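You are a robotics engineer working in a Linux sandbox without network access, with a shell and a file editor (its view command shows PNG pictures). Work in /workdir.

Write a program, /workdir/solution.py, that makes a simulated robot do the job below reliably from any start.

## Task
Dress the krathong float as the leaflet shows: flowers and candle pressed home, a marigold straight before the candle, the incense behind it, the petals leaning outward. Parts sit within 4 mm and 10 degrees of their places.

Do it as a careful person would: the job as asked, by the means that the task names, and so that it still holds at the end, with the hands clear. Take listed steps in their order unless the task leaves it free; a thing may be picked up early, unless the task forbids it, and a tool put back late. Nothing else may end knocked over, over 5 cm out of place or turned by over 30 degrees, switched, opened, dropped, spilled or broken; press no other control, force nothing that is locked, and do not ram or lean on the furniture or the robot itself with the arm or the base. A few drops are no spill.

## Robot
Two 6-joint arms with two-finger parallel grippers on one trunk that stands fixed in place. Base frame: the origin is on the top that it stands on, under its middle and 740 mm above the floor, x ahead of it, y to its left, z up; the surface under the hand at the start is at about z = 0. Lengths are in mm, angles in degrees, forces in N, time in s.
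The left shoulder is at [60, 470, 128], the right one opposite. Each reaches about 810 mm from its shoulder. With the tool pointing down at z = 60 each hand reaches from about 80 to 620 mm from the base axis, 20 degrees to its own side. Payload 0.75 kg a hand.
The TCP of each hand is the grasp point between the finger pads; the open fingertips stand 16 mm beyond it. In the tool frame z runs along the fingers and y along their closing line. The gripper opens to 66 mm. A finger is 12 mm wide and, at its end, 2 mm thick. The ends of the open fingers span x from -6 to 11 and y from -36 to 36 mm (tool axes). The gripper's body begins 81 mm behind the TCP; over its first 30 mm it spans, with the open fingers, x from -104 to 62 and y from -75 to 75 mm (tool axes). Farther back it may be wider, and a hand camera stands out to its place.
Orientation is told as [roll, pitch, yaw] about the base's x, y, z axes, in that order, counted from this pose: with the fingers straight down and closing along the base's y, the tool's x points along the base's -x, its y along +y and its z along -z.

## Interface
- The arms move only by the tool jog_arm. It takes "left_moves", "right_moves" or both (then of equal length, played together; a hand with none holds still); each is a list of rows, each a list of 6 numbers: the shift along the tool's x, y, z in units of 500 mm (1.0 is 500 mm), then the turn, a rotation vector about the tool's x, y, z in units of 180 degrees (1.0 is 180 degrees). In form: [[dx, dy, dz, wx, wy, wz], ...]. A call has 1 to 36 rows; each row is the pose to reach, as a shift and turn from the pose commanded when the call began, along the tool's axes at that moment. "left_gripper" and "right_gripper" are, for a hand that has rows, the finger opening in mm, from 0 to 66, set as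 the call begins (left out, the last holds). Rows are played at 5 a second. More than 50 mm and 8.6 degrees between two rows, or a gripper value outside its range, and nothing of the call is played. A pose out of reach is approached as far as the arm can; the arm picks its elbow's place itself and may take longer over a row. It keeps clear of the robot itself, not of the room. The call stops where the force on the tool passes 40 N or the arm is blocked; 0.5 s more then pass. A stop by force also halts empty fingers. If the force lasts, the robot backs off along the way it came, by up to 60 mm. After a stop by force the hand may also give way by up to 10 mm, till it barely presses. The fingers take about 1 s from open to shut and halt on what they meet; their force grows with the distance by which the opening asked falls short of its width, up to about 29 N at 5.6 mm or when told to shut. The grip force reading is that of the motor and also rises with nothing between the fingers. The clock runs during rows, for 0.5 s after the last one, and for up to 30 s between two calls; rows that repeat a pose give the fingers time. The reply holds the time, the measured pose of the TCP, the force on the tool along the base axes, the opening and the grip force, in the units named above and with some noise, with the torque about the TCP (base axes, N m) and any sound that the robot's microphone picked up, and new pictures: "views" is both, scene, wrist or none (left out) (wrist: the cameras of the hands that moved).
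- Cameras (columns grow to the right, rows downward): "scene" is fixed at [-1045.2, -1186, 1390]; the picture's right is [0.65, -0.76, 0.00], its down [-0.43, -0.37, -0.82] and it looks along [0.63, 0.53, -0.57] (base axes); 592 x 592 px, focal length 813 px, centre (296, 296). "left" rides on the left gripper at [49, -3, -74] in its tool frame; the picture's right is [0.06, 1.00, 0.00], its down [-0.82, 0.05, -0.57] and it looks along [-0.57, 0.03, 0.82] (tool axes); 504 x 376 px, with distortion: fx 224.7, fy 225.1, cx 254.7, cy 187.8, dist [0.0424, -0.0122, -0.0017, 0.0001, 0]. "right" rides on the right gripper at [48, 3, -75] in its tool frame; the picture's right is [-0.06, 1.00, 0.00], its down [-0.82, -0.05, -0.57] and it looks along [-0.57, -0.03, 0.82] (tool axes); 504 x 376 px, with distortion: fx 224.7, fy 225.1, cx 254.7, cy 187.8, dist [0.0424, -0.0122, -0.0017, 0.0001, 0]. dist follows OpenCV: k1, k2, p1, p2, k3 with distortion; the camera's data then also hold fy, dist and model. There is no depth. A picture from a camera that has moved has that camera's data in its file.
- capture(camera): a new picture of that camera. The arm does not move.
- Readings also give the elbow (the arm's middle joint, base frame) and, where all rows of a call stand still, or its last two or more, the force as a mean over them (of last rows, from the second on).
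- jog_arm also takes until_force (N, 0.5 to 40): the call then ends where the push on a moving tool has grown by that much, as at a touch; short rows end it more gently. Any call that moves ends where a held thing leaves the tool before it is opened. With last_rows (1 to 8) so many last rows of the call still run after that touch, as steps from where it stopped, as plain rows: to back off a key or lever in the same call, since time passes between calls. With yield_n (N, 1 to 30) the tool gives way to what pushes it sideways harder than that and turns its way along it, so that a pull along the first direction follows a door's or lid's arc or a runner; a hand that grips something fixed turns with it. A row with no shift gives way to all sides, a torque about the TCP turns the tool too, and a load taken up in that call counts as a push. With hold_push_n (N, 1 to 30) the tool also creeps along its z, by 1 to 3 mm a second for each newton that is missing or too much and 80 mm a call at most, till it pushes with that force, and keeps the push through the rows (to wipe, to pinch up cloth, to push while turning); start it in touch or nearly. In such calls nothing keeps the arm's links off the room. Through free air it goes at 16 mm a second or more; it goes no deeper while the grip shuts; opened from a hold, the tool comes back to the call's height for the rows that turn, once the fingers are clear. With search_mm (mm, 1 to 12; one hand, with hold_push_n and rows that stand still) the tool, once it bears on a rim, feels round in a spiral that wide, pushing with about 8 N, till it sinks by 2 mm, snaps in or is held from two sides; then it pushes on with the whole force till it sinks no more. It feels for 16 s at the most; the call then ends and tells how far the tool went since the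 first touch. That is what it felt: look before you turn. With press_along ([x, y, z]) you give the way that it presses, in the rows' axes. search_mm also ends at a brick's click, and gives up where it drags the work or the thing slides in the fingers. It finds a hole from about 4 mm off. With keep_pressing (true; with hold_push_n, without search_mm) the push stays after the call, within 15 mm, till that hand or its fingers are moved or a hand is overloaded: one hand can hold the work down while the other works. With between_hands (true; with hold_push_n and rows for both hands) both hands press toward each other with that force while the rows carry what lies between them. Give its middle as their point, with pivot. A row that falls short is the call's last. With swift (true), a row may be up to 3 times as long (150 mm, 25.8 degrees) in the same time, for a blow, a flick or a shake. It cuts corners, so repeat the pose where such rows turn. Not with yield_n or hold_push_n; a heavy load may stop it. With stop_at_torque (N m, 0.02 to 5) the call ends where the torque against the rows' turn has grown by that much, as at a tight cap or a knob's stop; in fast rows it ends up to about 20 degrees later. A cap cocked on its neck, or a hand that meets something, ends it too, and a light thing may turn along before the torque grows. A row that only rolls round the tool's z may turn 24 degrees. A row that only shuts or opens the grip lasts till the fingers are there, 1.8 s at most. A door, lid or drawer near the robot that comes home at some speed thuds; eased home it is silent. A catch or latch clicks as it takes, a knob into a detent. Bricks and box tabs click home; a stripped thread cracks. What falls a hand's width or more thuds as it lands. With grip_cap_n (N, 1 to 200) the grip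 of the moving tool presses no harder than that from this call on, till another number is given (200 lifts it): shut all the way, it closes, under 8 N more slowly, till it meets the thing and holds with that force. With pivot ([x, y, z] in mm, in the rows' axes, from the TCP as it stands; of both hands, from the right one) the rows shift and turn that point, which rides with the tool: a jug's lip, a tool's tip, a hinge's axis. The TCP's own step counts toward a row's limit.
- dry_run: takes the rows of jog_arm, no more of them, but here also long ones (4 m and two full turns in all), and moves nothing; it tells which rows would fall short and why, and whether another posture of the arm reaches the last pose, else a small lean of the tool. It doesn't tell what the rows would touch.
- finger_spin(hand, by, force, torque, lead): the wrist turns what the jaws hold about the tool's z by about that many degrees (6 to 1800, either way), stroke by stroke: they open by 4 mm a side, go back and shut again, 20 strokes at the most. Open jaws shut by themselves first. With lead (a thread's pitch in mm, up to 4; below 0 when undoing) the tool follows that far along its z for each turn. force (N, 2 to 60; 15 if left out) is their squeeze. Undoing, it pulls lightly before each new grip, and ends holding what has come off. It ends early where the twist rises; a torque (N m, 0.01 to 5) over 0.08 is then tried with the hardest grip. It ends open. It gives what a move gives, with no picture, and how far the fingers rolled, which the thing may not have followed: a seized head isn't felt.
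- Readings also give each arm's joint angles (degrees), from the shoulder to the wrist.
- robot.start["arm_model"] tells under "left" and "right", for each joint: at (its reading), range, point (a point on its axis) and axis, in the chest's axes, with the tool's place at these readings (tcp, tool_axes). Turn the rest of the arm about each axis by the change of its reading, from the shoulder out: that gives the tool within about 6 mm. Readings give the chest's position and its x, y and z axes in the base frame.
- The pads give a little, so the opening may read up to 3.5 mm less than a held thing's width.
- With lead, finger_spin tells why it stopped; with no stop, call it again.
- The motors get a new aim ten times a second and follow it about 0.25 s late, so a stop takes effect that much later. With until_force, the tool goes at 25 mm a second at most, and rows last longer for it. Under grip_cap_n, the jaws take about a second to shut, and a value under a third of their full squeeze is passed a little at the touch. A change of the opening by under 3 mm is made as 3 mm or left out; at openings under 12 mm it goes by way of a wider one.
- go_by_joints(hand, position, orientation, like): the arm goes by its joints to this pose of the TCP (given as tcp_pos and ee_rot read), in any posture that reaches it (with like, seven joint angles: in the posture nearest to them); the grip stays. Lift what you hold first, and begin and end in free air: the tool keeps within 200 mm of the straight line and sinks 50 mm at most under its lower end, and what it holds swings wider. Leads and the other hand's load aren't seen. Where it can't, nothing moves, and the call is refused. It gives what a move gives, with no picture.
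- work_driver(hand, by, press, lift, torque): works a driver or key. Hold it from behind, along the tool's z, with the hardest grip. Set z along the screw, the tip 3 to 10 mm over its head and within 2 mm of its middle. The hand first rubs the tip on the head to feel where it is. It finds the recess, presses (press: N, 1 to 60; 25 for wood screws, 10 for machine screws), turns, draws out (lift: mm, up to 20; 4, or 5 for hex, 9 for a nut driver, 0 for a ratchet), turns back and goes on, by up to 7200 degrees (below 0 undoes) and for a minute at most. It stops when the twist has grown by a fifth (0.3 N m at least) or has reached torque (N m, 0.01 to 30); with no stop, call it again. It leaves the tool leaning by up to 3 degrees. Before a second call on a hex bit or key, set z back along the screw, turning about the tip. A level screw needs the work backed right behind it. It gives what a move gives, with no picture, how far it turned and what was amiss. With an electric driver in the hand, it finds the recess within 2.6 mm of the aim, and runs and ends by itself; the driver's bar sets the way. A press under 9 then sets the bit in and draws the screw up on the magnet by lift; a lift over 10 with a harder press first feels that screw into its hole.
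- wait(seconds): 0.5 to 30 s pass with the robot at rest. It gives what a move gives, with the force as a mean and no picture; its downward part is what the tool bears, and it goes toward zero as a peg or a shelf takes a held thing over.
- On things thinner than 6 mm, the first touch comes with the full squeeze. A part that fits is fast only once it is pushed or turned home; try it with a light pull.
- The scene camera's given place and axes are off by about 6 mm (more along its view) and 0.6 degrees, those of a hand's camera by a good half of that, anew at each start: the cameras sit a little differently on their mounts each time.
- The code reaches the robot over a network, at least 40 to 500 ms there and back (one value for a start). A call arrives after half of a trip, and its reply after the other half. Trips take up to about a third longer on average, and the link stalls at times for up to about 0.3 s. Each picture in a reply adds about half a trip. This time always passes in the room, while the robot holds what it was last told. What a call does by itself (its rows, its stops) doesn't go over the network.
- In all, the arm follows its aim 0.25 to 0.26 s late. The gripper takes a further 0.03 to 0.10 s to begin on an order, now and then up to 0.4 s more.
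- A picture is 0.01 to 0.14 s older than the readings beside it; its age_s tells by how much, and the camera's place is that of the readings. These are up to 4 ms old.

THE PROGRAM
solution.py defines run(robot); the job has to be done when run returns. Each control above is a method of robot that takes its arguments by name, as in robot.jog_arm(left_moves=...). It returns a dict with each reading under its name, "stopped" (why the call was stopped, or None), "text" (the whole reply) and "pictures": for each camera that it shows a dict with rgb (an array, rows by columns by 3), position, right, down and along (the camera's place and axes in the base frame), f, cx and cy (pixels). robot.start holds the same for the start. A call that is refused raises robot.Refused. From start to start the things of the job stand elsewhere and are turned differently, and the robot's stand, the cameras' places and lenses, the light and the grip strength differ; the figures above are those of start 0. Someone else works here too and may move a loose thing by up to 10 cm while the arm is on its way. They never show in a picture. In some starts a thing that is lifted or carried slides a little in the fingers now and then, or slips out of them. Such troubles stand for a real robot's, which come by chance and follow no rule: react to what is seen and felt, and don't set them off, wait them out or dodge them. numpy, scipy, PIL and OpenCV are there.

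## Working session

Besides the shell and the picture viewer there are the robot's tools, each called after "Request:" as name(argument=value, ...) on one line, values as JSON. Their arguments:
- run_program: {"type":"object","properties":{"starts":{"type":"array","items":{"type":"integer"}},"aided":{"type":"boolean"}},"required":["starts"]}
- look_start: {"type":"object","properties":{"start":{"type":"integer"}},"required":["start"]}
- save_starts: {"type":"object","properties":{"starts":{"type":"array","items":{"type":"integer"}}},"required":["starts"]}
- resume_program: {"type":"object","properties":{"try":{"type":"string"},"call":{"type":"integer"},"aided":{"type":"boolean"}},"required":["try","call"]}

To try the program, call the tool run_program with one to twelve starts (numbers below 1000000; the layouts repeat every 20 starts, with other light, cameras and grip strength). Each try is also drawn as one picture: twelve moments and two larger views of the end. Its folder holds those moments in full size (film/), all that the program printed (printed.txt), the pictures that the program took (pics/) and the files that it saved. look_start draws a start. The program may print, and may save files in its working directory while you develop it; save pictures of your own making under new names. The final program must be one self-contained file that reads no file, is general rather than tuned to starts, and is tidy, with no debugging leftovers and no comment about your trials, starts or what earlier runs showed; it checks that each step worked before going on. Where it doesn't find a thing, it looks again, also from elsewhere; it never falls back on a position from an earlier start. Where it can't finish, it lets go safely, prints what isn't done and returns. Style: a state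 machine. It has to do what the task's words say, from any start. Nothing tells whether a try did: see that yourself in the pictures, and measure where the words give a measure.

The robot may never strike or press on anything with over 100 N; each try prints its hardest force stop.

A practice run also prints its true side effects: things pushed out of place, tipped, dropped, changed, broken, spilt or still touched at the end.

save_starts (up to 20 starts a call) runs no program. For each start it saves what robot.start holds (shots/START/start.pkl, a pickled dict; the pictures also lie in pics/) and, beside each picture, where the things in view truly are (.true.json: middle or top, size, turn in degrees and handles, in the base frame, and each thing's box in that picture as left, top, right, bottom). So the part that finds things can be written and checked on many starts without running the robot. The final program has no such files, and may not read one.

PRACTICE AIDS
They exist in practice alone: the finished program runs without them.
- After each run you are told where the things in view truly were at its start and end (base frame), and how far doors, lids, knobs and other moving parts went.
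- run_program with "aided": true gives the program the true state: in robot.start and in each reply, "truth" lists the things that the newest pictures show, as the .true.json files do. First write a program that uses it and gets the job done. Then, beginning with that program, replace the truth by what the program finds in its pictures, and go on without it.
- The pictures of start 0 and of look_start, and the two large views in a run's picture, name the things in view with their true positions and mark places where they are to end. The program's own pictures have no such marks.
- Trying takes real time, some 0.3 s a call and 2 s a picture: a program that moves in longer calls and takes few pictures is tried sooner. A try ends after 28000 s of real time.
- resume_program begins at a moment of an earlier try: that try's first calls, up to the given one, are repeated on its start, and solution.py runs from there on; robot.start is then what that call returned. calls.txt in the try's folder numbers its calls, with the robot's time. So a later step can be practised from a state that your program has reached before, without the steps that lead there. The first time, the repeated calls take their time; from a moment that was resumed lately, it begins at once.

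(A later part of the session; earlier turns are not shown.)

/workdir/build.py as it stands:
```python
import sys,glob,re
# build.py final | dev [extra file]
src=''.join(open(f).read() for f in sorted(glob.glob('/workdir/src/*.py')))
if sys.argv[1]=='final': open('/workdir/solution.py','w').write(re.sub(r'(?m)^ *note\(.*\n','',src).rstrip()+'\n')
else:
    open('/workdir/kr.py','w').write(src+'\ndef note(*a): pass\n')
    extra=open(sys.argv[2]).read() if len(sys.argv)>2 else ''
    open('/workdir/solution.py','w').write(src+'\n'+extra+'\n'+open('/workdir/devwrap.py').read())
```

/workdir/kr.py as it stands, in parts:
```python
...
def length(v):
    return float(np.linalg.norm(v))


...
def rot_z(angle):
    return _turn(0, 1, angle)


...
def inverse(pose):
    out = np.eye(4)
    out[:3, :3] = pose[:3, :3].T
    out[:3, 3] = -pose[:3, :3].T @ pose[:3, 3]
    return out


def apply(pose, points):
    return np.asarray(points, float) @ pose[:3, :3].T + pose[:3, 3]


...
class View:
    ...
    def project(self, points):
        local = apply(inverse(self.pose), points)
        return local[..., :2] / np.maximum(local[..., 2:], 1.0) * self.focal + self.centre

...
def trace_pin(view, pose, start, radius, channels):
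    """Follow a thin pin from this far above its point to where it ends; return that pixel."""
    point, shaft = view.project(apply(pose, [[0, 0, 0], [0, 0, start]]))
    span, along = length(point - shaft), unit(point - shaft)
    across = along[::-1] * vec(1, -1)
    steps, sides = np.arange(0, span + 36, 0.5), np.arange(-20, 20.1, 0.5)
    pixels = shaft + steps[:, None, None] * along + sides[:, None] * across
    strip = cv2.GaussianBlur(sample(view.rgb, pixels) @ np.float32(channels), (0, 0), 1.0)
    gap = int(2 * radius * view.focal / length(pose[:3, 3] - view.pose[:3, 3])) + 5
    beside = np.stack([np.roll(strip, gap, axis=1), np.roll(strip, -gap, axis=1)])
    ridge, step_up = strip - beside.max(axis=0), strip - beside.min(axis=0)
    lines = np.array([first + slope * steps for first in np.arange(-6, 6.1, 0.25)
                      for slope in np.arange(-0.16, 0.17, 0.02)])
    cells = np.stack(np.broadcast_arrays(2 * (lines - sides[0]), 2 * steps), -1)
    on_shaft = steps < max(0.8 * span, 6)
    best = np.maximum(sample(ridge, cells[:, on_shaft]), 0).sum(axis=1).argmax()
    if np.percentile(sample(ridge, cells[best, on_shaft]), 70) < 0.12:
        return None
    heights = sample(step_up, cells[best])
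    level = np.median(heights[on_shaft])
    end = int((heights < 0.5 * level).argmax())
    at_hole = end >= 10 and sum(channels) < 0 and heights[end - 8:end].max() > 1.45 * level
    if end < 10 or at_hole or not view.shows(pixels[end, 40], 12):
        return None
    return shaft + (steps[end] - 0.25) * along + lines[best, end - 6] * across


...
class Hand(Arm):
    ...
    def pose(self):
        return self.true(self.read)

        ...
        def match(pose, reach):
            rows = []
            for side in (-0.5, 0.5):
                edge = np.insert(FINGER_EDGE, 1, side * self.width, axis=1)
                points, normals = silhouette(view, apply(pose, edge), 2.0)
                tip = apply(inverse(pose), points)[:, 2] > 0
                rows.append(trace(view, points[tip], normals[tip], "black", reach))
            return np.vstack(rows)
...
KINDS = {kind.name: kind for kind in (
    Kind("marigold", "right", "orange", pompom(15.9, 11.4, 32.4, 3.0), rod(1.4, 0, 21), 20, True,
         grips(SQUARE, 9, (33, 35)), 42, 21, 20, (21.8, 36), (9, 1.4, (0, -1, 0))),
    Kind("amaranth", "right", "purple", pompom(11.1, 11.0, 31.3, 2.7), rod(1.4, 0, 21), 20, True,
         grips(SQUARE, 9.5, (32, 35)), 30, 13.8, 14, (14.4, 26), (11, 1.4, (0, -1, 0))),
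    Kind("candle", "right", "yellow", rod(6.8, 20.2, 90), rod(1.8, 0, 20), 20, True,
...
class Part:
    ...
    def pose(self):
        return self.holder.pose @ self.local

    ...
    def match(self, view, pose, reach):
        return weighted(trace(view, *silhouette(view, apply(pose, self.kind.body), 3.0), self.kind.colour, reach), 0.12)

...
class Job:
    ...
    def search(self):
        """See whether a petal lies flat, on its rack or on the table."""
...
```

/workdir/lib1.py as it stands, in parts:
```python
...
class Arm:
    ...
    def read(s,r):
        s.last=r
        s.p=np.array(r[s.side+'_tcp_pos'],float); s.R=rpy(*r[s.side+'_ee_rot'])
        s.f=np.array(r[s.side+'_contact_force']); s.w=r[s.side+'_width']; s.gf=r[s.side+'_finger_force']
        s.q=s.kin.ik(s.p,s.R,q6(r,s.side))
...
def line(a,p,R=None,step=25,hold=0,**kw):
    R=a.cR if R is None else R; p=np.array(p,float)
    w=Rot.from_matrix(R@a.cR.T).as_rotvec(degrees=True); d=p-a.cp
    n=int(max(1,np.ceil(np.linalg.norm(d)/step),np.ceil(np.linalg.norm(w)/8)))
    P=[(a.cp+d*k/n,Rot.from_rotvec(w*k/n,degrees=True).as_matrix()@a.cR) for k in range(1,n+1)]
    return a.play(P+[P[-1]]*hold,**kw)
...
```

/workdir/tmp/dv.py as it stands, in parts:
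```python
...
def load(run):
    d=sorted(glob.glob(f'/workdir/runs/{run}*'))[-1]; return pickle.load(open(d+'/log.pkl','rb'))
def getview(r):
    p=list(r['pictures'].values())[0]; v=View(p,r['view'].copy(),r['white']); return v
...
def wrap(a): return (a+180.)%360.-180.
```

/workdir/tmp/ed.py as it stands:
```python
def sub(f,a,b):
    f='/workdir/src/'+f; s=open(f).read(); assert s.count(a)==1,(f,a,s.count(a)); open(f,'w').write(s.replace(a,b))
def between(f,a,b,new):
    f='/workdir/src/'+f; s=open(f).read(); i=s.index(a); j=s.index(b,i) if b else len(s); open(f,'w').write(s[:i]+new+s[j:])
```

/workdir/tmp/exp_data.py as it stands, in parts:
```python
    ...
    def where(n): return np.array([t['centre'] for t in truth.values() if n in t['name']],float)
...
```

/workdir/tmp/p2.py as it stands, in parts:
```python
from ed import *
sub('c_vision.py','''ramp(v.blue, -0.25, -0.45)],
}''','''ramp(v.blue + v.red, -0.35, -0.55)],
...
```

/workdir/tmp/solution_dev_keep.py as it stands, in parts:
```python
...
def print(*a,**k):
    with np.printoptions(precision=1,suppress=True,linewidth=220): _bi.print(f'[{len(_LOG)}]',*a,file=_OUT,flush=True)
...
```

```bash
cd /workdir/tmp && cat > lg.py <<'EOF'
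from dv import *
import glob,collections,sys
from scipy.optimize import minimize
want=sys.argv[1]; depth=KINDS[want].depth
def arr(s): return np.array(s.split(),float)
rows=[]
for d in sorted(glob.glob('/workdir/runs/0[5-9]*')):
    name=d.split('/')[-1]
    if name[:3] in ('067','068','069','070','071') or len(sys.argv)>2 and name[:3]<sys.argv[2]: continue
    try: L=load(name)
    except Exception as e: continue
    kind=None; out=[]
    for l in open(d+'/notes.txt').read().splitlines():
        m=re.match(r'\[(\d+)\] (.*)',l)
        if not m: continue
        n,t=int(m[1]),m[2]
        if 'pick cost' in t: kind=t.split()[0]; lasth=None
        if kind!=want: continue
        if t=='== enter': first=None
        if t.startswith('probe') and first is None: first=(n,arr(re.search(r'\[(.*?)\]',t)[1]))
        if t.startswith('entered'):
            e,F=[arr(x) for x in re.findall(r'\[(.*?)\]',t)]; r=L[first[0]-1]; yaw=r['right_ee_rot'][2]
            o=apply(rot_z(-yaw),first[1]); blocked=F[2]>4 and e[2]>-4.2 or e[2]>-2.8
            if blocked: lasth=e[2]
            out.append([o[0],o[1],e[2] if blocked else (lasth if name[:3]=='073' and lasth else np.nan),not blocked,wrap(yaw-r['right_joint angles'][0])])
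        if t.startswith('press') and out and out[-1][3] and t.split()[1] in('7','11'): out[-1][2]=float(t.split()[-1])+depth+(0.3 if want=='incense' else -0.3)
    rows+=out
R=np.array(rows,float); R=R[~np.isnan(R[:,2])&(np.abs(R[:,2])<4)]; ok=R[:,3]>0
np.set_printoptions(precision=2)
print(len(R),ok.mean(),'h ok',R[ok,2].mean(),R[ok,2].std(),'h blocked',R[~ok,2].mean(),R[~ok,2].std())
def nll(p):
    r=np.hypot(R[:,0]+p[0]*R[:,2]-p[1],R[:,1]-p[2]); z=(p[3]-r)/p[4]; P=0.02+0.96/(1+np.exp(-z)); return -np.where(ok,np.log(P),np.log(1-P)).sum()
f=minimize(nll,[.5,0,0,1.8,.4],method='Nelder-Mead'); print('k,x0,y0,radius,soft',f.x,f.fun)
f=minimize(lambda p:nll([.53,*p]),[0,0,1.8,.4],method='Nelder-Mead'); print('k=.53',f.x,f.fun)
print('scatter x,y',R[:,0].mean(),R[:,0].std(),R[:,1].mean(),R[:,1].std())
im=np.full((500,500,3),255,np.uint8)
for r in R: cv2.circle(im,(int(250+50*(r[0]+.53*r[2])),int(250-50*r[1])),3,(0,160,0) if r[3] else (0,0,255),-1)
cv2.circle(im,(250,250),100,(0,0,0),1); cv2.line(im,(250,0),(250,500),0); cv2.line(im,(0,250),(500,250),0); cv2.imwrite(f'lg_{want}.png',im)
EOF
for k in incense candle marigold amaranth; do echo $k; python lg.py $k; done; python -c "
import cv2,numpy as np; cv2.imwrite('a.jpg',np.hstack([cv2.imread(f'lg_{k}.png') for k in ('incense','candle','amaranth')]))"
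```

```text
incense
426 0.48826291079812206 h ok -0.5789423076923076 1.013770018553395 h blocked -1.2376146788990827 1.076674202238626
k,x0,y0,radius,soft [0.77 0.27 0.65 1.91 0.7 ] 232.29909756156343
k=.53 [0.37 0.59 1.75 0.65] 234.79675604703203
scatter x,y -0.0603169208034071 0.7849202849209431 -0.2889596839213682 1.2630553896767358
candle
83 0.7349397590361446 h ok 0.388032786885246 0.6474333174654858 h blocked 0.7045454545454546 0.8126708339158731
k,x0,y0,radius,soft [ 1.05 -1.59  0.56  3.1   0.28] 22.640146792867085
k=.53 [-1.95  0.41  3.19  0.31] 23.688314011395814
scatter x,y 0.05777808054954399 0.8375076554156027 -0.09560023424184393 1.2033415668813858
marigold
255 0.9529411764705882 h ok 0.08131687242798355 0.6078403332991978 h blocked -0.4666666666666666 1.3167721476735788
k,x0,y0,radius,soft [ 0.54  0.   -0.    2.57  0.  ] 20.718971558409965
k=.53 [0.   0.   2.56 0.  ] 20.718971558409965
scatter x,y -0.08452023919102636 0.703664300598022 0.006255301103801857 1.025893788929721
amaranth
249 0.9317269076305221 h ok -0.519051724137931 0.4625640280904193 h blocked -0.1529411764705882 0.9318657105088399
k,x0,y0,radius,soft [ 1.4  -1.04  0.27  3.04  0.47] 46.73470822476109
k=.53 [-0.7   0.09  2.57  0.33] 48.24260020028591
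scatter x,y -0.1699120016389542 0.6715808059809918 -0.0499213522904946 0.9236444117486894/workdir/tmp/lg.py:32: RuntimeWarning: overflow encountered in exp
  r=np.hypot(R[:,0]+p[0]*R[:,2]-p[1],R[:,1]-p[2]); z=(p[3]-r)/p[4]; P=0.02+0.96/(1+np.exp(-z)); return -np.where(ok,np.log(P),np.log(1-P)).sum()
```

View /workdir/tmp/a.jpg

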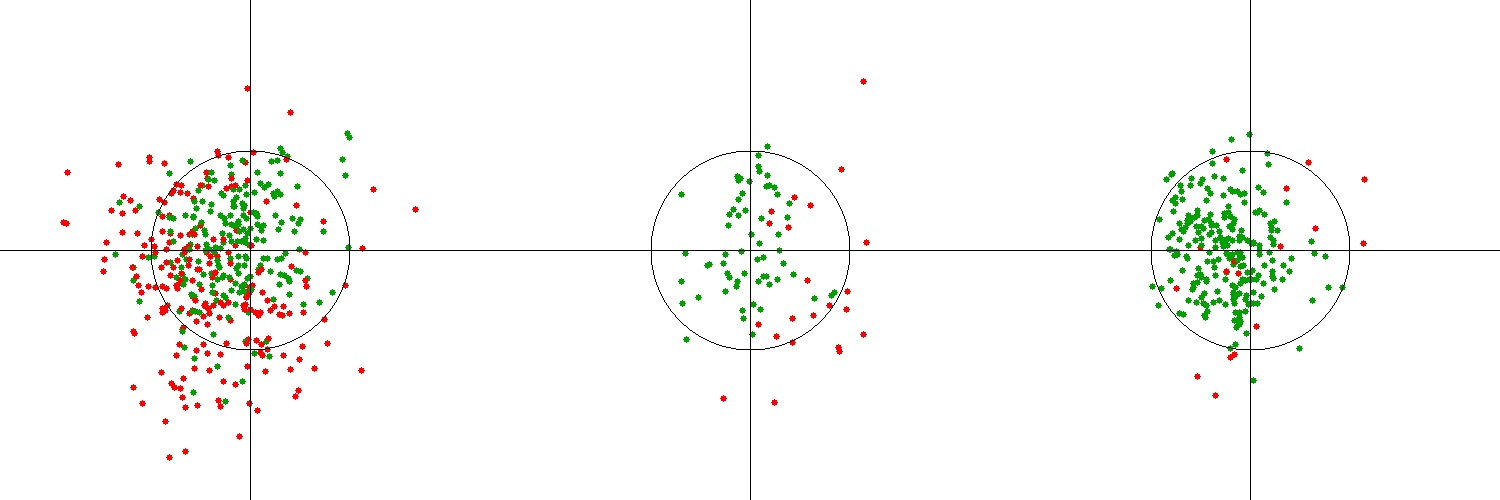

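```bash
cd /workdir/tmp && cat >> lg.py <<'EOF'
a=np.radians(R[:,4])
def nll2(p):
    cx=p[0]+p[2]*np.cos(a)+p[3]*np.sin(a); cy=p[1]-p[2]*np.sin(a)+p[3]*np.cos(a)
    r=np.hypot(R[:,0]+.53*R[:,2]-cx,R[:,1]-cy); z=np.clip((p[4]-r)/p[5],-30,30); P=0.02+0.96/(1+np.exp(-z)); return -np.where(ok,np.log(P),np.log(1-P)).sum()+0.5*(p[:4]**2).sum()
f=minimize(nll2,[0,0,0,0,1.8,.4],method='Powell'); print('hand x,y; arm radial,tang; radius, soft',f.x,f.fun)
rad=R[:,0]*np.cos(a)-R[:,1]*np.sin(a); tan=R[:,0]*np.sin(a)+R[:,1]*np.cos(a)
for lo,hi in ((-180,-70),(-70,-45),(-45,-20),(-20,20),(20,45),(45,70),(70,180)):
    q=(R[:,4]>=lo)&(R[:,4]<hi)
    if q.sum(): print(lo,hi,q.sum(),'ok',ok[q].mean().round(2),'rad %.2f %.2f tan %.2f %.2f'%(rad[q].mean(),rad[q].std(),tan[q].mean(),tan[q].std()))
EOF
for k in incense candle amaranth; do echo $k; python lg.py $k 052 2>/dev/null | tail -8; done;  for s in 180 128 151; do echo == $s; grep -E 'CONTACT|INSIDE|TROUBLE|LOST' ../runs/073_start$s/notes.txt | cut -c1-100 | head -24; done
```

```text
incense
hand x,y; arm radial,tang; radius, soft [ 0.67  0.53 -0.44  0.03  1.85  0.63] 199.53310594790304
-180 -70 35 ok 0.6 rad -0.07 0.91 tan -0.20 0.45
-70 -45 31 ok 0.48 rad 0.09 1.04 tan 0.13 0.67
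-45 -20 38 ok 0.55 rad -0.06 0.98 tan 0.17 0.74
-20 20 45 ok 0.6 rad -0.65 0.83 tan 0.02 0.84
20 45 53 ok 0.55 rad -0.22 1.14 tan -0.00 0.78
45 70 52 ok 0.4 rad 0.26 1.32 tan -0.16 0.79
70 180 112 ok 0.39 rad 0.84 1.34 tan 0.06 0.65
candle
k=.53 [-1.39  0.36  2.9   0.3 ] 14.237735062595979
scatter x,y -0.018853591490414996 0.8292387528372268 0.014660583604202684 1.192939300877917
hand x,y; arm radial,tang; radius, soft [-1.03  0.14  0.04  0.26  2.51  0.27] 14.398000037490213
-180 -70 21 ok 0.76 rad -0.28 1.05 tan 0.09 0.42
-45 -20 7 ok 0.71 rad 0.27 1.78 tan 0.04 0.67
20 45 13 ok 0.85 rad -0.36 1.16 tan -0.03 0.81
45 70 3 ok 1.0 rad -0.02 1.34 tan 0.37 0.06
70 180 17 ok 0.82 rad -0.17 1.41 tan 0.10 0.61
amaranth
hand x,y; arm radial,tang; radius, soft [-0.51  0.25 -0.86 -0.22  3.69  0.62] 31.523706746822864
-180 -70 24 ok 1.0 rad -0.40 0.68 tan -0.02 0.40
-70 -45 31 ok 0.97 rad -0.34 0.82 tan 0.22 0.60
-45 -20 31 ok 0.97 rad -0.29 0.74 tan -0.12 0.52
-20 20 10 ok 1.0 rad -0.57 0.58 tan -0.30 0.79
20 45 26 ok 0.96 rad -0.70 0.75 tan 0.31 0.75
45 70 33 ok 0.91 rad -0.31 1.14 tan -0.15 0.72
70 180 40 ok 0.92 rad -0.13 0.89 tan -0.05 0.60
== 180
[71] INSIDE est [-0.4 -0.1 -6.6] on [-1.1 -0.2  0. ] F [-1.1 -3.8  0.7] rel 33
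[83] CONTACT est [ 1.7 -2.2 -0.4] on [ 0.  -1.4  0. ] F [-0.9 -3.3  5.4] rel 33
[99] INSIDE est [-0.4 -0.9 -5.6] on [-1.  -0.3  0. ] F [-0.2 -3.5  1.2] rel -25
[110] CONTACT est [ 0.5 -0.9 -0.8] on [-0.3 -1.2  0. ] F [-1.4 -4.5  4.4] rel -25
[124] CONTACT est [-0.4 -1.7 -0.7] on [-1.3 -1.1  0. ] F [-0.7 -3.7  6.8] rel 94
[139] CONTACT est [-0.3 -2.2 -0.9] on [-0.8 -1.7  0. ] F [-0.2  0.4  6.7] rel 94
[155] CONTACT est [ 0.3 -1.6 -1.1] on [-1.3 -1.2  0. ] F [-3.4 -6.5  5.7] rel 61
[170] CONTACT est [-0.9 -1.6 -1.3] on [-0.8 -1.7  0. ] F [-1.2 -2.2  5.2] rel 61
[186] CONTACT est [-0.4 -0.7 -1.6] on [-1.5 -0.5  0. ] F [-2.7 -6.9  4.3] rel -53
[201] CONTACT est [-0.7 -1.  -1.8] on [-1.8 -1.1  0. ] F [-1.1 -5.6  5. ] rel -54
[254] CONTACT est [-0.9 -0.7 -1. ] on [-1.5 -0.1  0. ] F [-0.3 -3.1  5.8] rel 96
[269] CONTACT est [-1.1 -0.1 -1.2] on [-1.9  0.5  0. ] F [-5.1 -9.1  5. ] rel 96
[286] CONTACT est [-0.4 -1.3 -1.4] on [-0.9 -0.7  0. ] F [-3.7 -5.8  4.1] rel 71
[301] CONTACT est [-1.5 -1.2 -1.6] on [-2.4 -1.1  0. ] F [-3.4 -6.8  4.9] rel 71
[317] CONTACT est [-0.9 -2.  -1.8] on [-2.1 -1.7  0. ] F [-3.  -6.9  5.2] rel 45
[334] CONTACT est [ 1.9 -2.1 -2.4] on [-0.2 -1.8  0. ] F [-3.4 -6.6  4.6] rel 46
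[352] CONTACT est [-0.2 -1.1 -2.6] on [-1.8 -0.5  0. ] F [-5.7 -7.8  5.8] rel 99
[370] CONTACT est [-0.9 -1.9 -2.7] on [-2.8 -2.1  0. ] F [-2.2 -5.   6.5] rel 99
[388] CONTACT est [ 0.7 -1.8 -3.1] on [-1.9 -1.7  0. ] F [-2.6 -6.3  7. ] rel 48
[403] CONTACT est [-0.5 -0.8 -3.6] on [-2.7 -0.9  0. ] F [ 0.7 -0.3  5.9] rel 49
== 128
[71] INSIDE est [-2.3 -0.  -9.9] on [-1.2  0.2  0. ] F [-2.9 -4.2  0.8] rel 0
[81] INSIDE est [-0.6 -0.3 -4.8] on [-0.9  0.   0. ] F [-1.7 -4.2  1.1] rel 0
[93] INSIDE est [-0.3  0.5 -5.4] on [-1.1  0.1  0. ] F [-1.6 -1.4  2.5] rel 28
[103] CONTACT est [ 2.  -0.8 -0.2] on [ 1.8 -0.5  0. ] F [-0.4  0.   4.3] rel 28
[118] INSIDE est [ 0.3  0.2 -4. ] on [-0.4  0.6  0. ] F [ 0.2 -1.3  1.6] rel -28
[128] INSIDE est [-0.3 -0.5 -4.2] on [-1.  -0.4  0. ] F [-2.5 -8.4 -1.5] rel -27
[141] INSIDE est [-0.4  0.3 -4.7] on [-0.5  0.2  0. ] F [-2.  -1.9  0.4] rel 55
[152] INSIDE est [-0.5  0.8 -6.1] on [-1.2  0.4  0. ] F [-3.7 -6.7 -0.7] rel 54
[164] INSIDE est [-0.1 -1.2 -7. ] on [-0.5 -0.3  0. ] F [-1.8 -4.7  0.2] rel -54
[176] INSIDE est [ 0.  -1.  -8.8] on [-1. -0.  0.] F [-2.4 -7.3 -1.4] rel -54
[226] INSIDE est [ 0.7  0.9 -4.4] on [-0.2  0.4 -0. ] F [-1.3  0.1  3.3] rel -70
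[237] INSIDE est [-0.1 -0.8 -5.8] on [-1.  -0.4  0. ] F [-1.2 -7.7 -0.2] rel -71
[250] CONTACT est [1.4 1.6 0.4] on [1.6 1.9 0. ] F [-1.  -4.1  7.9] rel -45
[265] INSIDE est [-0.9 -0.6 -5.6] on [-1.2  0.1  0. ] F [-1.  -5.4 -0.6] rel -46
[277] INSIDE est [ 0.5 -0.4 -4.6] on [-0.8 -0.3 -0. ] F [-0.6 -3.6  1.4] rel -17
[289] INSIDE est [-1.  -0.5 -6. ] on [-1.  -0.1  0. ] F [ 0.2 -2.7  1.5] rel -16
[301] INSIDE est [ 0.2 -1.2 -8.8] on [-0.9 -0.2  0. ] F [ -1.9 -11.3  -2.5] rel -95
[312] INSIDE est [ 0.   0.6 -4.9] on [-0.9  0.5  0. ] F [-1.3 -4.9  0.7] rel -96
[324] INSIDE est [-0.6 -0.  -5.7] on [-0.9 -0.1  0. ] F [-1.3 -5.1  0.6] rel 12
[335] INSIDE est [-2.3  1.2 -5.9] on [-1.   0.6  0. ] F [-1.8 -6.8 -0.5] rel 13
== 151
[71] INSIDE est [-0.6  0.1 -5.8] on [-1.1  0.1  0. ] F [-0.6 -1.3  1.9] rel -23
[82] INSIDE est [-0.3  0.6 -3.6] on [-1.1  0.7  0. ] F [-1.9 -2.5  0.2] rel -23
[94] INSIDE est [ 0.7 -0.2 -4. ] on [-0.6 -0.2  0. ] F [-0.8  0.2  2.5] rel 15
[106] INSIDE est [ 0.3  0.9 -6.8] on [-1.1  0.5  0. ] F [-3.1 -3.7  0. ] rel 15
[117] INSIDE est [-0.7 -1.2 -4.3] on [-1.2 -0.5  0. ] F [-1.3 -4.6  0. ] rel -50
[128] INSIDE est [-0.4 -1.3 -7.1] on [-1.3 -0.4  0. ] F [-2.7 -6.3 -0.1] rel -49
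[140] INSIDE est [-0.1  0.7 -4.9] on [-1.1  0.6  0. ] F [-3.6 -4.5  0.1] rel 43
[151] INSIDE est [ 0.5 -0.2 -4.5] on [-0.9 -0.3  0. ] F [-1.3 -0.7  2.2] rel 42
[163] INSIDE est [-0.2 -0.7 -5.2] on [-1.1 -0.2  0. ] F [-1.1 -5.8  0. ] rel -84
[174] INSIDE est [ 0.1 -1.3 -6.7] on [-0.8 -0.4  0. ] F [-1.9 -5.9 -0.9] rel -83
[212] INSIDE est [ 0.2  1.  -6.6] on [-0.9  0.5  0. ] F [-3.7 -4.7  0.6] rel 72
[223] CONTACT est [ 0.8 -0.9 -1. ] on [-0.7 -0.6  0. ] F [-3.8 -5.4  4.8] rel 72
[239] CONTACT est [ 1.  -1.8 -0.9] on [ 0.9 -2.1  0. ] F [-4.  -3.6  4.1] rel 46
[254] CONTACT est [ 0.3 -1.9 -1. ] on [-0.5 -2.3  0. ] F [-3.  -4.5  4.7] rel 47
[271] CONTACT est [ 0.4 -1.8 -1.4] on [-0.6 -1.8  0. ] F [-4.2 -4.3  4.1] rel 97
[286] INSIDE est [ 0.8  0.5 -4.1] on [-1.   0.4  0. ] F [ 0.2 -1.2  0.9] rel 97
[298] INSIDE est [ 0.4  0.3 -6.1] on [-1.1  0.2  0. ] F [-1.8 -1.5  1.7] rel 18
[308] INSIDE est [-0.4  0.1 -4. ] on [-1.3 -0.   0. ] F [-1.5 -2.   1.8] rel 17
[320] INSIDE est [-1.2 -0.7 -5.7] on [-0.9 -0.2  0. ] F [-2.9 -3.9  0. ] rel -12
[331] INSIDE est [-0.1 -0.4 -3.9] on [-1.2 -0.1  0. ] F [-2.4 -2.4  1.8] rel -10
```

```bash
cd /workdir/tmp && cat > lo.py <<'EOF'
from dv import *
import sys
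def arr(s): return np.array(s.split(),float)
name=sys.argv[1]; d=sorted(glob.glob(f'/workdir/runs/{name}*'))[-1]; L=load(name); line=''; a,b=int(sys.argv[2]),int(sys.argv[3])
for l in open(d+'/notes.txt').read().splitlines():
    m=re.match(r'\[(\d+)\] (.*)',l)
    if not m: continue
    n,t=int(m[1]),m[2]
    if not a<=n<=b: continue
    k=max(i for i in range(n) if 'right_ee_rot' in L[i]); yaw=L[k]['right_ee_rot'][2]; rel=wrap(yaw-L[k]['right_joint angles'][0])
    H=lambda v:'(%4.1f %4.1f %4.1f)'%tuple(apply(rot_z(-yaw),v))
    v=[arr(x) for x in re.findall(r'\[(.*?)\]',t) if ',' not in x]
    if t=='== align': line=f'{n} rel {rel:4.0f}'
    if t.startswith('off '): line+=' S'+H(v[0])
    if t.startswith('creep'): line+=' c[%.1f %4.1f %4.1f]'%tuple(v[0])+H(-v[1])
    if t.startswith('entered'): print(line,'IN' if v[0][2]<-2.8 and v[1][2]<4 else 'xx')
EOF
python lo.py 073_start180 60 420; python lo.py 073_start151 200 340
```

```text
62 rel   35 S( 1.3 -2.7 18.6) c[1.0  0.3  0.3]( 0.1 -0.2 -0.4) c[0.5  0.0 -0.1](-0.8  2.1 -0.9) S(-1.3  1.9  3.0) c[0.8 -0.1 -0.6]( 1.2  0.8  1.2) IN
74 rel   36 S(-1.4 -2.4 15.8) c[0.8  0.7 -0.2]( 0.6  0.9  0.1) c[0.5 -0.2 -0.2](-0.3 -0.0 -0.8) S(-1.4 -0.6  2.7) c[0.8  0.4 -0.3]( 0.5 -1.3  3.8) xx
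91 rel  -22 S( 0.6 -1.0 15.4) c[0.7  0.3 -0.2]( 1.1  1.2  1.0) c[0.6 -0.2  0.1](-0.7 -0.5 -0.1) S(-0.6 -1.7  4.1) c[0.9  0.2 -0.5]( 0.1  0.2  1.2) IN
102 rel  -21 S(-0.2 -0.3 16.7) c[0.9 -0.0 -0.3]( 2.3 -0.3  0.3) c[0.5  0.4  0.3](-0.8 -0.7 -0.1) S(-0.8 -1.3  3.9) c[0.9  0.1 -0.4]( 0.5 -0.9  3.1) xx
116 rel   94 S(-0.2 -1.0 17.4) c[0.9  0.0 -0.1]( 0.8 -1.3  3.0) c[0.8 -0.2 -0.0](-0.2  0.6 -0.2) S(-0.6  0.7  3.5) c[0.8  0.1 -0.3]( 0.4 -1.1  3.3) xx
131 rel   94 S( 1.0  0.8 15.6) c[0.7 -0.2 -0.4]( 1.7  0.1  3.8) c[0.8 -0.4 -0.3]( 0.6  0.8  0.6) S(-0.3  0.6  4.1) c[0.8  0.1 -0.3]( 0.8 -1.3  3.5) xx
147 rel   63 S(-0.6  0.8 16.6) c[0.9  0.1 -0.4]( 2.2 -0.3  2.1) c[0.7 -0.5  0.0]( 0.3 -1.5 -0.3) S(-0.5 -1.3  3.8) c[0.8  0.2  0.1]( 0.3 -1.3  3.0) xx
162 rel   62 S(-1.1 -0.5 15.6) c[0.8  0.3 -0.2]( 1.6 -0.3  2.9) c[0.8 -0.3 -0.1](-0.3 -0.1 -0.6) S(-2.4 -0.1  2.7) c[0.8  0.6 -0.3](-0.3 -1.9  3.1) xx
178 rel  -52 S( 0.2 -0.8 17.3) c[0.9  0.1 -0.4]( 1.6  2.1  1.8) c[0.6  0.1  0.4]( 1.0 -0.6 -1.2) S( 1.0 -0.9  2.7) c[0.6  0.3 -0.1](-0.7 -0.2  2.5) xx
193 rel  -51 S( 0.2 -1.3 17.7) c[1.0  0.1 -0.5]( 0.7  1.0  1.3) c[0.6  0.0  0.1]( 0.1 -0.6 -0.5) S(-0.2 -1.2  3.8) c[0.8  0.0 -0.4](-0.8 -0.7  2.2) xx
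209 rel  -98 S(-0.2 -0.8 14.2) c[0.6 -0.1 -0.3]( 0.8 -0.8  1.3) c[0.6  0.1 -0.4](-0.1  1.6  0.9) S( 0.5  1.5  5.2) c[0.9  0.2  0.1]( 0.2  1.3  2.7) xx
221 rel  -97 S(-0.2  0.1 18.2) c[1.0 -0.0 -0.2](-1.9 -0.1  2.0) c[0.8 -0.4 -0.2](-0.8  1.4  0.8) S( 0.1  1.4  5.0) c[0.9  0.1  0.1]( 0.4 -0.5  0.0) IN
246 rel   95 S(-0.1 -0.8 16.9) c[0.9  0.0 -0.1]( 1.4 -1.0 -0.4) c[0.4 -0.3  0.1](-0.6  0.4 -1.9) S(-1.9  0.5  2.1) c[0.7  0.4 -0.2]( 0.2 -0.4  3.4) xx
261 rel   94 S( 1.4  0.4 13.8) c[0.5 -0.3 -0.2]( 1.2 -0.3  1.2) c[0.6 -0.2 -0.1]( 1.0  0.5  1.7) S(-0.0  0.5  5.5) c[1.0  0.0 -0.3]( 0.2  0.1  3.2) xx
277 rel   73 S( 0.3  2.0 16.1) c[0.8 -0.1 -0.6]( 0.7 -0.9  1.1) c[0.6 -0.1  0.0]( 0.3 -1.0 -1.9) S(-0.4 -0.9  1.6) c[0.6  0.1  0.1]( 0.6 -0.4  2.9) xx
293 rel   72 S(-1.5 -1.2 17.2) c[1.0  0.4 -0.1]( 2.3 -1.3  4.0) c[0.9 -0.4  0.1](-0.7  2.1 -1.7) S(-2.3  1.8  1.9) c[0.7  0.5 -0.6](-0.8 -1.3  2.8) xx
309 rel   48 S(-1.7 -0.7 13.9) c[0.6  0.5 -0.3]( 1.9  1.2  0.0) c[0.4 -0.5 -0.1]( 1.1 -1.1  2.6) S(-0.5 -1.4  6.3) c[1.1  0.3 -0.1](-0.3 -1.5  2.5) xx
324 rel   46 S(-1.6 -0.9 18.0) c[1.1  0.6 -0.4]( 1.3 -0.4 -1.2) c[0.3 -0.2  0.1](-0.4  1.4 -2.3) S(-1.4  1.2  1.5) c[0.6  0.2 -0.5]( 1.5 -1.1  2.6) xx
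342 rel   99 S( 0.8  1.3 12.7) c[0.4 -0.1 -0.4]( 1.2 -2.0  4.3) c[0.9 -0.3  0.1]( 1.5  1.4 -1.2) S( 0.8  1.8  2.4) c[0.6 -0.1 -0.5]( 0.6 -0.6  1.5) xx
359 rel   98 S( 0.2 -0.8 17.4) c[0.9 -0.1 -0.1]( 1.4 -0.6  2.5) c[0.7 -0.3 -0.2]( 0.4  1.1 -2.4) S(-0.8  1.3  1.2) c[0.5  0.2 -0.3](-0.0 -2.4  2.9) xx
378 rel   51 S( 0.1 -0.3 17.1) c[0.9  0.1 -0.2]( 1.4 -1.0  1.8) c[0.7 -0.2  0.1](-0.3  0.6 -2.4) S(-1.5  0.1  1.6) c[0.7  0.4 -0.3]( 0.4 -0.1  1.5) xx
395 rel   50 S(-0.9 -1.7 17.3) c[1.0  0.5 -0.1]( 2.1 -0.2  2.2) c[0.7 -0.4  0.0](-0.5 -1.2  0.5) S(-1.6 -1.6  4.3) c[1.0  0.6 -0.1](-0.2 -0.3  0.7) xx
411 rel   78 S( 0.3 -1.9 16.4) c[0.8 -0.0  0.2]( 0.8  0.6  1.3) c[0.6 -0.2 -0.3](-0.0  1.1 -1.2) S(-1.0  0.6  2.5) c[0.7  0.3 -0.3]( 0.4 -2.2  3.4) IN
205 rel   76 S( 0.1  0.7 17.8) c[1.0 -0.0 -0.4]( 2.0 -1.2  0.1) c[0.4 -0.4  0.2]( 0.6 -1.8  2.4) S( 0.8 -1.6  7.1) c[1.1 -0.1  0.1]( 1.2  1.0 -3.0) IN
215 rel   74 S( 0.9  0.9 16.4) c[0.8 -0.2 -0.4]( 1.4  0.6 -1.2) c[0.3 -0.3 -0.2](-0.3 -1.0  1.6) S(-0.6 -0.6  5.9) c[1.1  0.2 -0.1]( 0.3 -1.1  2.7) xx
231 rel   49 S( 0.6  1.1 16.2) c[0.8 -0.2 -0.3]( 1.3  0.8 -1.2) c[0.3 -0.3 -0.1]( 2.2 -1.6  3.0) S( 1.6 -0.9  7.4) c[1.2 -0.2  0.1]( 1.4 -2.2  2.7) xx
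246 rel   48 S(-0.3  0.3 16.5) c[0.9  0.1 -0.3]( 2.1  0.7 -0.8) c[0.3 -0.5  0.0](-0.1 -0.1  0.4) S(-0.8 -0.3  4.7) c[1.0  0.3 -0.2]( 0.8 -2.0  2.7) xx
262 rel  102 S( 0.1 -0.4 15.2) c[0.7 -0.0 -0.1]( 1.9  0.6  1.5) c[0.6 -0.4 -0.4]( 0.3  1.1 -2.2) S( 0.1  1.3  2.3) c[0.6  0.1 -0.4]( 0.8 -2.1  2.3) xx
278 rel  102 S(-0.4  0.3 14.0) c[0.6  0.1 -0.2]( 0.1 -2.5  3.5) c[0.9 -0.1  0.2]( 1.4  1.1 -2.1) S( 0.8  1.3  2.1) c[0.6 -0.1 -0.4]( 1.3 -0.5  2.3) IN
290 rel   21 S(-0.1 -0.8 15.8) c[0.8  0.3 -0.2]( 1.4 -0.9  0.1) c[0.5  0.0  0.2]( 0.6  0.5  1.5) S(-0.2  0.4  6.0) c[1.1 -0.0 -0.3]( 0.6 -0.2  0.8) IN
301 rel   20 S(-0.2 -2.2 15.8) c[0.8  0.6 -0.1]( 1.9 -1.8  1.4) c[0.6  0.2  0.3](-0.5  0.3  0.3) S(-1.6 -0.4  4.5) c[1.0  0.3 -0.5]( 0.3  0.2 -0.5) IN
312 rel  -10 S( 0.5 -1.9 15.1) c[0.7  0.5 -0.2]( 1.1  0.1  0.5) c[0.5  0.0  0.1](-0.2  0.9 -0.2) S(-0.3  0.9  4.1) c[0.9 -0.3 -0.2]( 0.0 -0.4  1.0) IN
323 rel  -10 S(-1.0  0.2 16.5) c[0.9 -0.2 -0.5]( 1.1  0.3  0.2) c[0.5 -0.0  0.1](-1.6 -0.3 -2.0) S(-2.3 -0.3  2.5) c[0.8 -0.1 -0.6]( 0.6 -0.5  1.5) IN
```

```bash
cd /workdir/tmp && awk -F'[][]' '$2>=404 && $2<=885' ../runs/073_start180/notes.txt | grep -E 'in hand|entered|swing|TROUB|LOST|GIVE|sunk' | sed 's/slide 0.0//' | cut -c1-80 | awk 'NR<=100' ; grep -E 'TROUB|LOST|GIVE' ../runs/073_start180/notes.txt | head
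```

```text
[411] in hand [-3.7 -0.  -0.4 -0.7 10.  -0. ]  60 70 [-0.  -0.1]
[413] in hand [-3.7 -0.  -0.4 -0.6 10.1 -0. ]  57 70 [-0.  -0.1]
[416] in hand [-3.3  0.  -0.4 -0.5 10.5  0. ]  61 74 [-0.  -0.1]
[418] entered [ 0.4  1.  -3.8] [-3.  -4.   1.6]
[419] sunk -4.0 [-2.3 -5.5  6.3] 3.4
[420] sunk -4.08 [-1.8 -4.2  8.1] 3.7
[420] swing 24.71
[424] in hand [-0.7 -0.1 -0.1 -0.1  2.9 -0. ]  55 69 [ 0. -0.]
[426] in hand [-0.9 -0.1 -0.1 -0.1  2.6 -0. ]  59 69 [ 0. -0.]
[429] in hand [-0.8 -0.  -0.  -0.2  3.  -0. ]  54 69 [ 0. -0.]
[431] entered [ 0.6  0.7 -3.3] [-1.2 -1.8  4.2]
[432] sunk -3.26 [-0.1 -0.6  4.4] 3.8
[432] swing 7.35
[436] in hand [-0.4 -0.  -0.  -0.4  2.5 -0. ]  60 82 [ 0. -0.]
[438] in hand [-0.7 -0.  -0.  -0.2  2.2 -0. ]  59 70 [ 0.1 -0. ]
[441] in hand [-0.4 -0.1 -0.1 -0.3  2.4 -0. ]  60 74 [-0. -0.]
[443] entered [ 1.4  1.6 -3.6] [-2.6 -3.7  2. ]
[444] sunk -3.51 [ 1.  -0.2  7. ] 3.8
[444] swing 5.03
[447] in hand [ 0.2 -0.  -0.   0.   1.2 -0. ]  64 79 [ 0. -0.]
[449] in hand [-0.2 -0.   0.1  0.3  0.9 -0. ]  58 71 [ 0.1 -0. ]
[452] in hand [-0.1  0.   0.1  0.2  0.9 -0. ]  64 78 [ 0.1 -0. ]
[454] entered [ 1.7  2.9 -1.5] [1.5 0.2 4.3]
[454] swing 7.0
[458] in hand [-0.6 -0.1 -0.1 -0.3  2.3 -0. ]  55 65 [ 0. -0.]
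[460] in hand [-0.6 -0.2 -0.  -0.2  2.3 -0. ]  55 67 [-0. -0.]
[463] in hand [-0.7 -0.1 -0.1  0.1  2.5  0. ]  51 68 [ 0. -0.]
[464] entered [-0.3 -0.5 -3.8] [-5.1 -7.6 -0.9]
[465] sunk -3.49 [-0.1  0.6  6.1] 3.8
[465] swing 5.91
[468] in hand [ 0.1  0.   0.  -0.3  1.1  0. ]  61 71 [ 0. -0.]
[470] in hand [-0.1  0.   0.  -0.1  0.9 -0. ]  58 69 [ 0.1 -0. ]
[473] in hand [-0.1  0.1  0.  -0.2  0.8 -0. ]  63 76 [ 0.1 -0. ]
[475] entered [-0.1  1.3 -1.5] [-0.9 -4.7  6.1]
[475] swing 7.04
[479] in hand [-0.6 -0.1 -0.  -0.3  2.4  0. ]  53 69 [ 0. -0.]
[481] in hand [-0.6 -0.1 -0.  -0.3  1.8 -0. ]  55 64 [ 0. -0.]
[484] in hand [-0.6 -0.1 -0.  -0.1  2.1 -0. ]  58 73 [ 0. -0.]
[486] entered [ 0.3  0.5 -3.8] [-3.6 -5.9  0.9]
[487] sunk -3.63 [1.6 2.3 4.1] 3.8
[487] swing 5.28
[490] in hand [-0.   0.  -0.  -0.2  1.5  0. ]  62 74 [ 0. -0.]
[492] in hand [-0.1 -0.   0.1 -0.1  1.2 -0. ]  55 64 [ 0. -0.]
[495] in hand [-0.3  0.   0.1  0.1  1.4 -0. ]  61 75 [ 0.1 -0. ]
[497] entered [ 1.2  0.6 -1.4] [-4.2 -6.6  4.7]
[497] swing 6.06
[500] in hand [ 0.2  0.   0.  -0.1  0.1 -0. ]  61 70 [ 0. -0.]
[502] in hand [ 0.4 -0.   0.1 -0.2  0.2 -0. ]  57 71 [-0. -0.]
[505] in hand [ 0.4 -0.1  0.1  0.1  0.  -0. ]  57 71 [ 0. -0.]
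[508] entered [ 1.5  2.5 -1.3] [-0.9 -3.1  4.2]
[508] swing 6.94
[511] in hand [ 0.3  0.1 -0.  -0.3  0.3 -0. ]  51 62 [ 0. -0.]
[513] in hand [ 0.3  0.   0.  -0.3  0.3 -0. ]  61 74 [-0. -0.]
[516] in hand [ 0.3  0.1  0.1 -0.1  0.3 -0. ]  62 79 [ 0.1 -0. ]
[518] entered [ 0.8  0.2 -1.2] [-1.7 -4.1  4.9]
[518] swing 5.97
[521] in hand [ 0.3 -0.1 -0.  -0.1  0.4 -0. ]  59 71 [ 0. -0.]
[523] in hand [ 0.4 -0.1  0.1 -0.1  0.3 -0. ]  60 75 [ 0. -0.]
[526] in hand [ 0.3 -0.   0.  -0.1  0.3 -0. ]  61 74 [ 0. -0.]
[528] entered [ 0.8  1.  -1.4] [-2.5 -4.   5.6]
[528] swing 6.86
[531] in hand [ 0.5 -0.  -0.  -0.1  0.2 -0. ]  60 71 [-0. -0.]
[533] in hand [ 0.3 -0.1  0.1  0.   0.2 -0. ]  60 75 [ 0. -0.]
[536] in hand [ 0.1 -0.   0.1  0.1  0.1 -0. ]  65 76 [ 0.1 -0. ]
[538] entered [-0.   0.4 -1.2] [-1.8 -3.3  4.2]
[538] swing 6.88
[541] in hand [ 0.4 -0.1 -0.  -0.2  0.4 -0. ]  55 70 [-0. -0.]
[543] in hand [ 0.3 -0.   0.1 -0.2  0.2 -0. ]  62 74 [-0. -0.]
[546] in hand [ 0.2 -0.1  0.1  0.1  0.1 -0. ]  66 77 [ 0.1 -0. ]
[548] entered [ 0.2  0.7 -1.3] [-4.3 -6.9  4.5]
[548] swing 7.06
[552] in hand [-0.4 -0.1 -0.1 -0.2  2.  -0. ]  55 66 [ 0. -0.]
[554] in hand [-0.5 -0.1 -0.  -0.2  2.  -0. ]  57 67 [ 0. -0.]
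[557] in hand [-0.7 -0.1 -0.  -0.1  2.5 -0. ]  56 68 [ 0. -0.]
[558] entered [-0.9 -0.3 -3.9] [-3.1 -5.7  1.2]
[559] sunk -3.89 [-3.1 -6.6  4.1] 3.8
[559] swing 5.25
[562] in hand [-0.  -0.1 -0.1 -0.1  1.4  0. ]  57 69 [ 0. -0.]
[564] in hand [ 0.1 -0.2  0.1  0.2  0.8 -0. ]  54 72 [-0. -0.]
[569] entered [-1.  -0.4 -1.4] [-4.1 -6.1  4.2]
[569] swing 6.11
[572] in hand [ 0.2  0.2 -0.  -0.2  0.7 -0. ]  65 76 [-0. -0.]
[574] in hand [ 0.3  0.1  0.1 -0.2  0.2 -0. ]  57 74 [-0. -0.]
[577] in hand [ 0.5  0.2  0.  -0.1  0.3 -0. ]  69 82 [ 0.1 -0. ]
[579] entered [ 1.   1.1 -1.2] [-2.7 -4.4  5.3]
[579] swing 5.82
[582] in hand [ 0.5 -0.  -0.  -0.3  0.5 -0. ]  57 67 [ 0. -0.]
[584] in hand [ 0.   0.   0.  -0.1  0.2 -0. ]  65 76 [ 0.1 -0. ]
[587] in hand [ 0.1 -0.   0.1 -0.2  0.6 -0. ]  62 72 [ 0. -0.]
[589] entered [ 0.9  0.6 -1.4] [-2.8 -5.8  4.4]
[589] swing 6.34
[592] in hand [ 0.3  0.   0.   0.1  0.  -0. ]  60 71 [ 0.1 -0. ]
[594] in hand [ 0.4 -0.   0.1  0.2 -0.1 -0. ]  59 76 [ 0.1 -0. ]
[600] entered [ 1.   1.9 -1.3] [-2.9 -4.3  4.3]
[600] swing 6.76
[603] in hand [ 0.3 -0.   0.  -0.2  0.4 -0. ]  54 65 [ 0. -0.]
[605] in hand [ 0.1 -0.1  0.1 -0.   0.4 -0. ]  54 68 [ 0. -0.]
[608] in hand [-0.  -0.   0.1 -0.1  0.6 -0. ]  61 70 [ 0. -0.]
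[610] entered [ 0.6  1.  -0.8] [ 0.4 -0.1  5.3]
[610] swing 7.33
```

```bash
cd /workdir/tmp && cp ../kr.py kr_old.py && python - <<'EOF'
from ed import sub
sub('c_vision.py','strip - beside.max(axis=0), strip - beside.min(axis=0)','strip - beside.max(axis=0), strip - beside.min(axis=0, initial=0)')
EOF
cd .. && python build.py dev && cd tmp && cat > tp.py <<'EOF'
from dv import *
import kr_old,glob,sys
n0=n1=0; diff=[]
for d in sorted(sum([glob.glob(f'/workdir/runs/{r}*') for r in sys.argv[1:]],[])):
    name=d.split('/')[-1]; L=load(name)
    for i,r in enumerate(L):
        if 'view' in r and r.get('part',[0])[0]=='incense' and 'sight' in r['tag']:
            v=getview(r); F=v.pose@inverse(r['mount'])@r['part'][1]
            a=kr_old.trace_pin(v,F,30,1.5,(1,-1,0)); b=trace_pin(v,F,30,1.5,(1,-1,0)); n0+=a is None; n1+=b is None
            if (a is None)!=(b is None) or a is not None and length(a-b)>1: diff.append((name,i+1,None if a is None else (a-v.project(F[:3,3])).round(1),None if b is None else (b-v.project(F[:3,3])).round(1)))
print(n0,n1,len(diff))
for x in diff: print(*x)
EOF
python tp.py 072 065 073_start163
```

```text
33 21 32
065_start151 282 None [0.1 1.2]
065_start151 284 None [0.1 1.8]
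065_start151 309 [-2.7 -2.5] [-2.4 -0.5]
065_start152 301 [-2.3 -2.8] [-1.9 -0.3]
065_start154 267 None [0.1 3.2]
065_start154 292 [-1.9 -4.8] [-1.6 -1.8]
065_start155 360 [-0.4  0.6] [-0.3  1.6]
065_start158 326 [ 1.9 -2.6] [ 1.9 -1.1]
065_start162 320 [-0.7  0.3] [-0.6  1.3]
065_start163 305 None [ 0.4 -2.7]
065_start163 366 [-2.9 -1.3] [-2.8  0.2]
065_start176 348 [ 1.8 -0.3] [1.7 0.7]
065_start199 311 None [-0.8 -0.3]
065_start199 347 None [-0.6 -0.1]
065_start702 309 [ 1.6 -2.8] [ 1.5 -1.8]
065_start702 335 [-1.3 -0.4] [-1.2  0.6]
072_start164 318 [-0.5 -3.2] [-0.3 -0.7]
072_start164 320 [0.  1.2] [0.1 2.2]
072_start164 328 None [-0.2 -0.8]
072_start164 386 [-1.8 -1.7] [-1.2  1.8]
072_start164 443 None [-1.6 -3. ]
072_start164 455 None [-1.7 -6. ]
072_start165 307 [ 2.7 -7.7] [2.2 0.3]
072_start167 311 [ 1.2 -3. ] [ 1.2 -1. ]
072_start167 337 [ -0.5 -11.6] [-0.4 -9.6]
072_start169 274 None [0.2 3.7]
072_start169 276 None [0.7 3.7]
072_start174 303 [-1.1 -4.2] [-1.  -3.2]
072_start177 293 None [-0.5  0.3]
072_start177 347 [ 0.3 -5.2] [ 0.3 -3.7]
072_start177 349 [1.6 1.2] [1.6 2.2]
073_start163 229 [ 4.  -5.9] [ 4.  -4.4]
```

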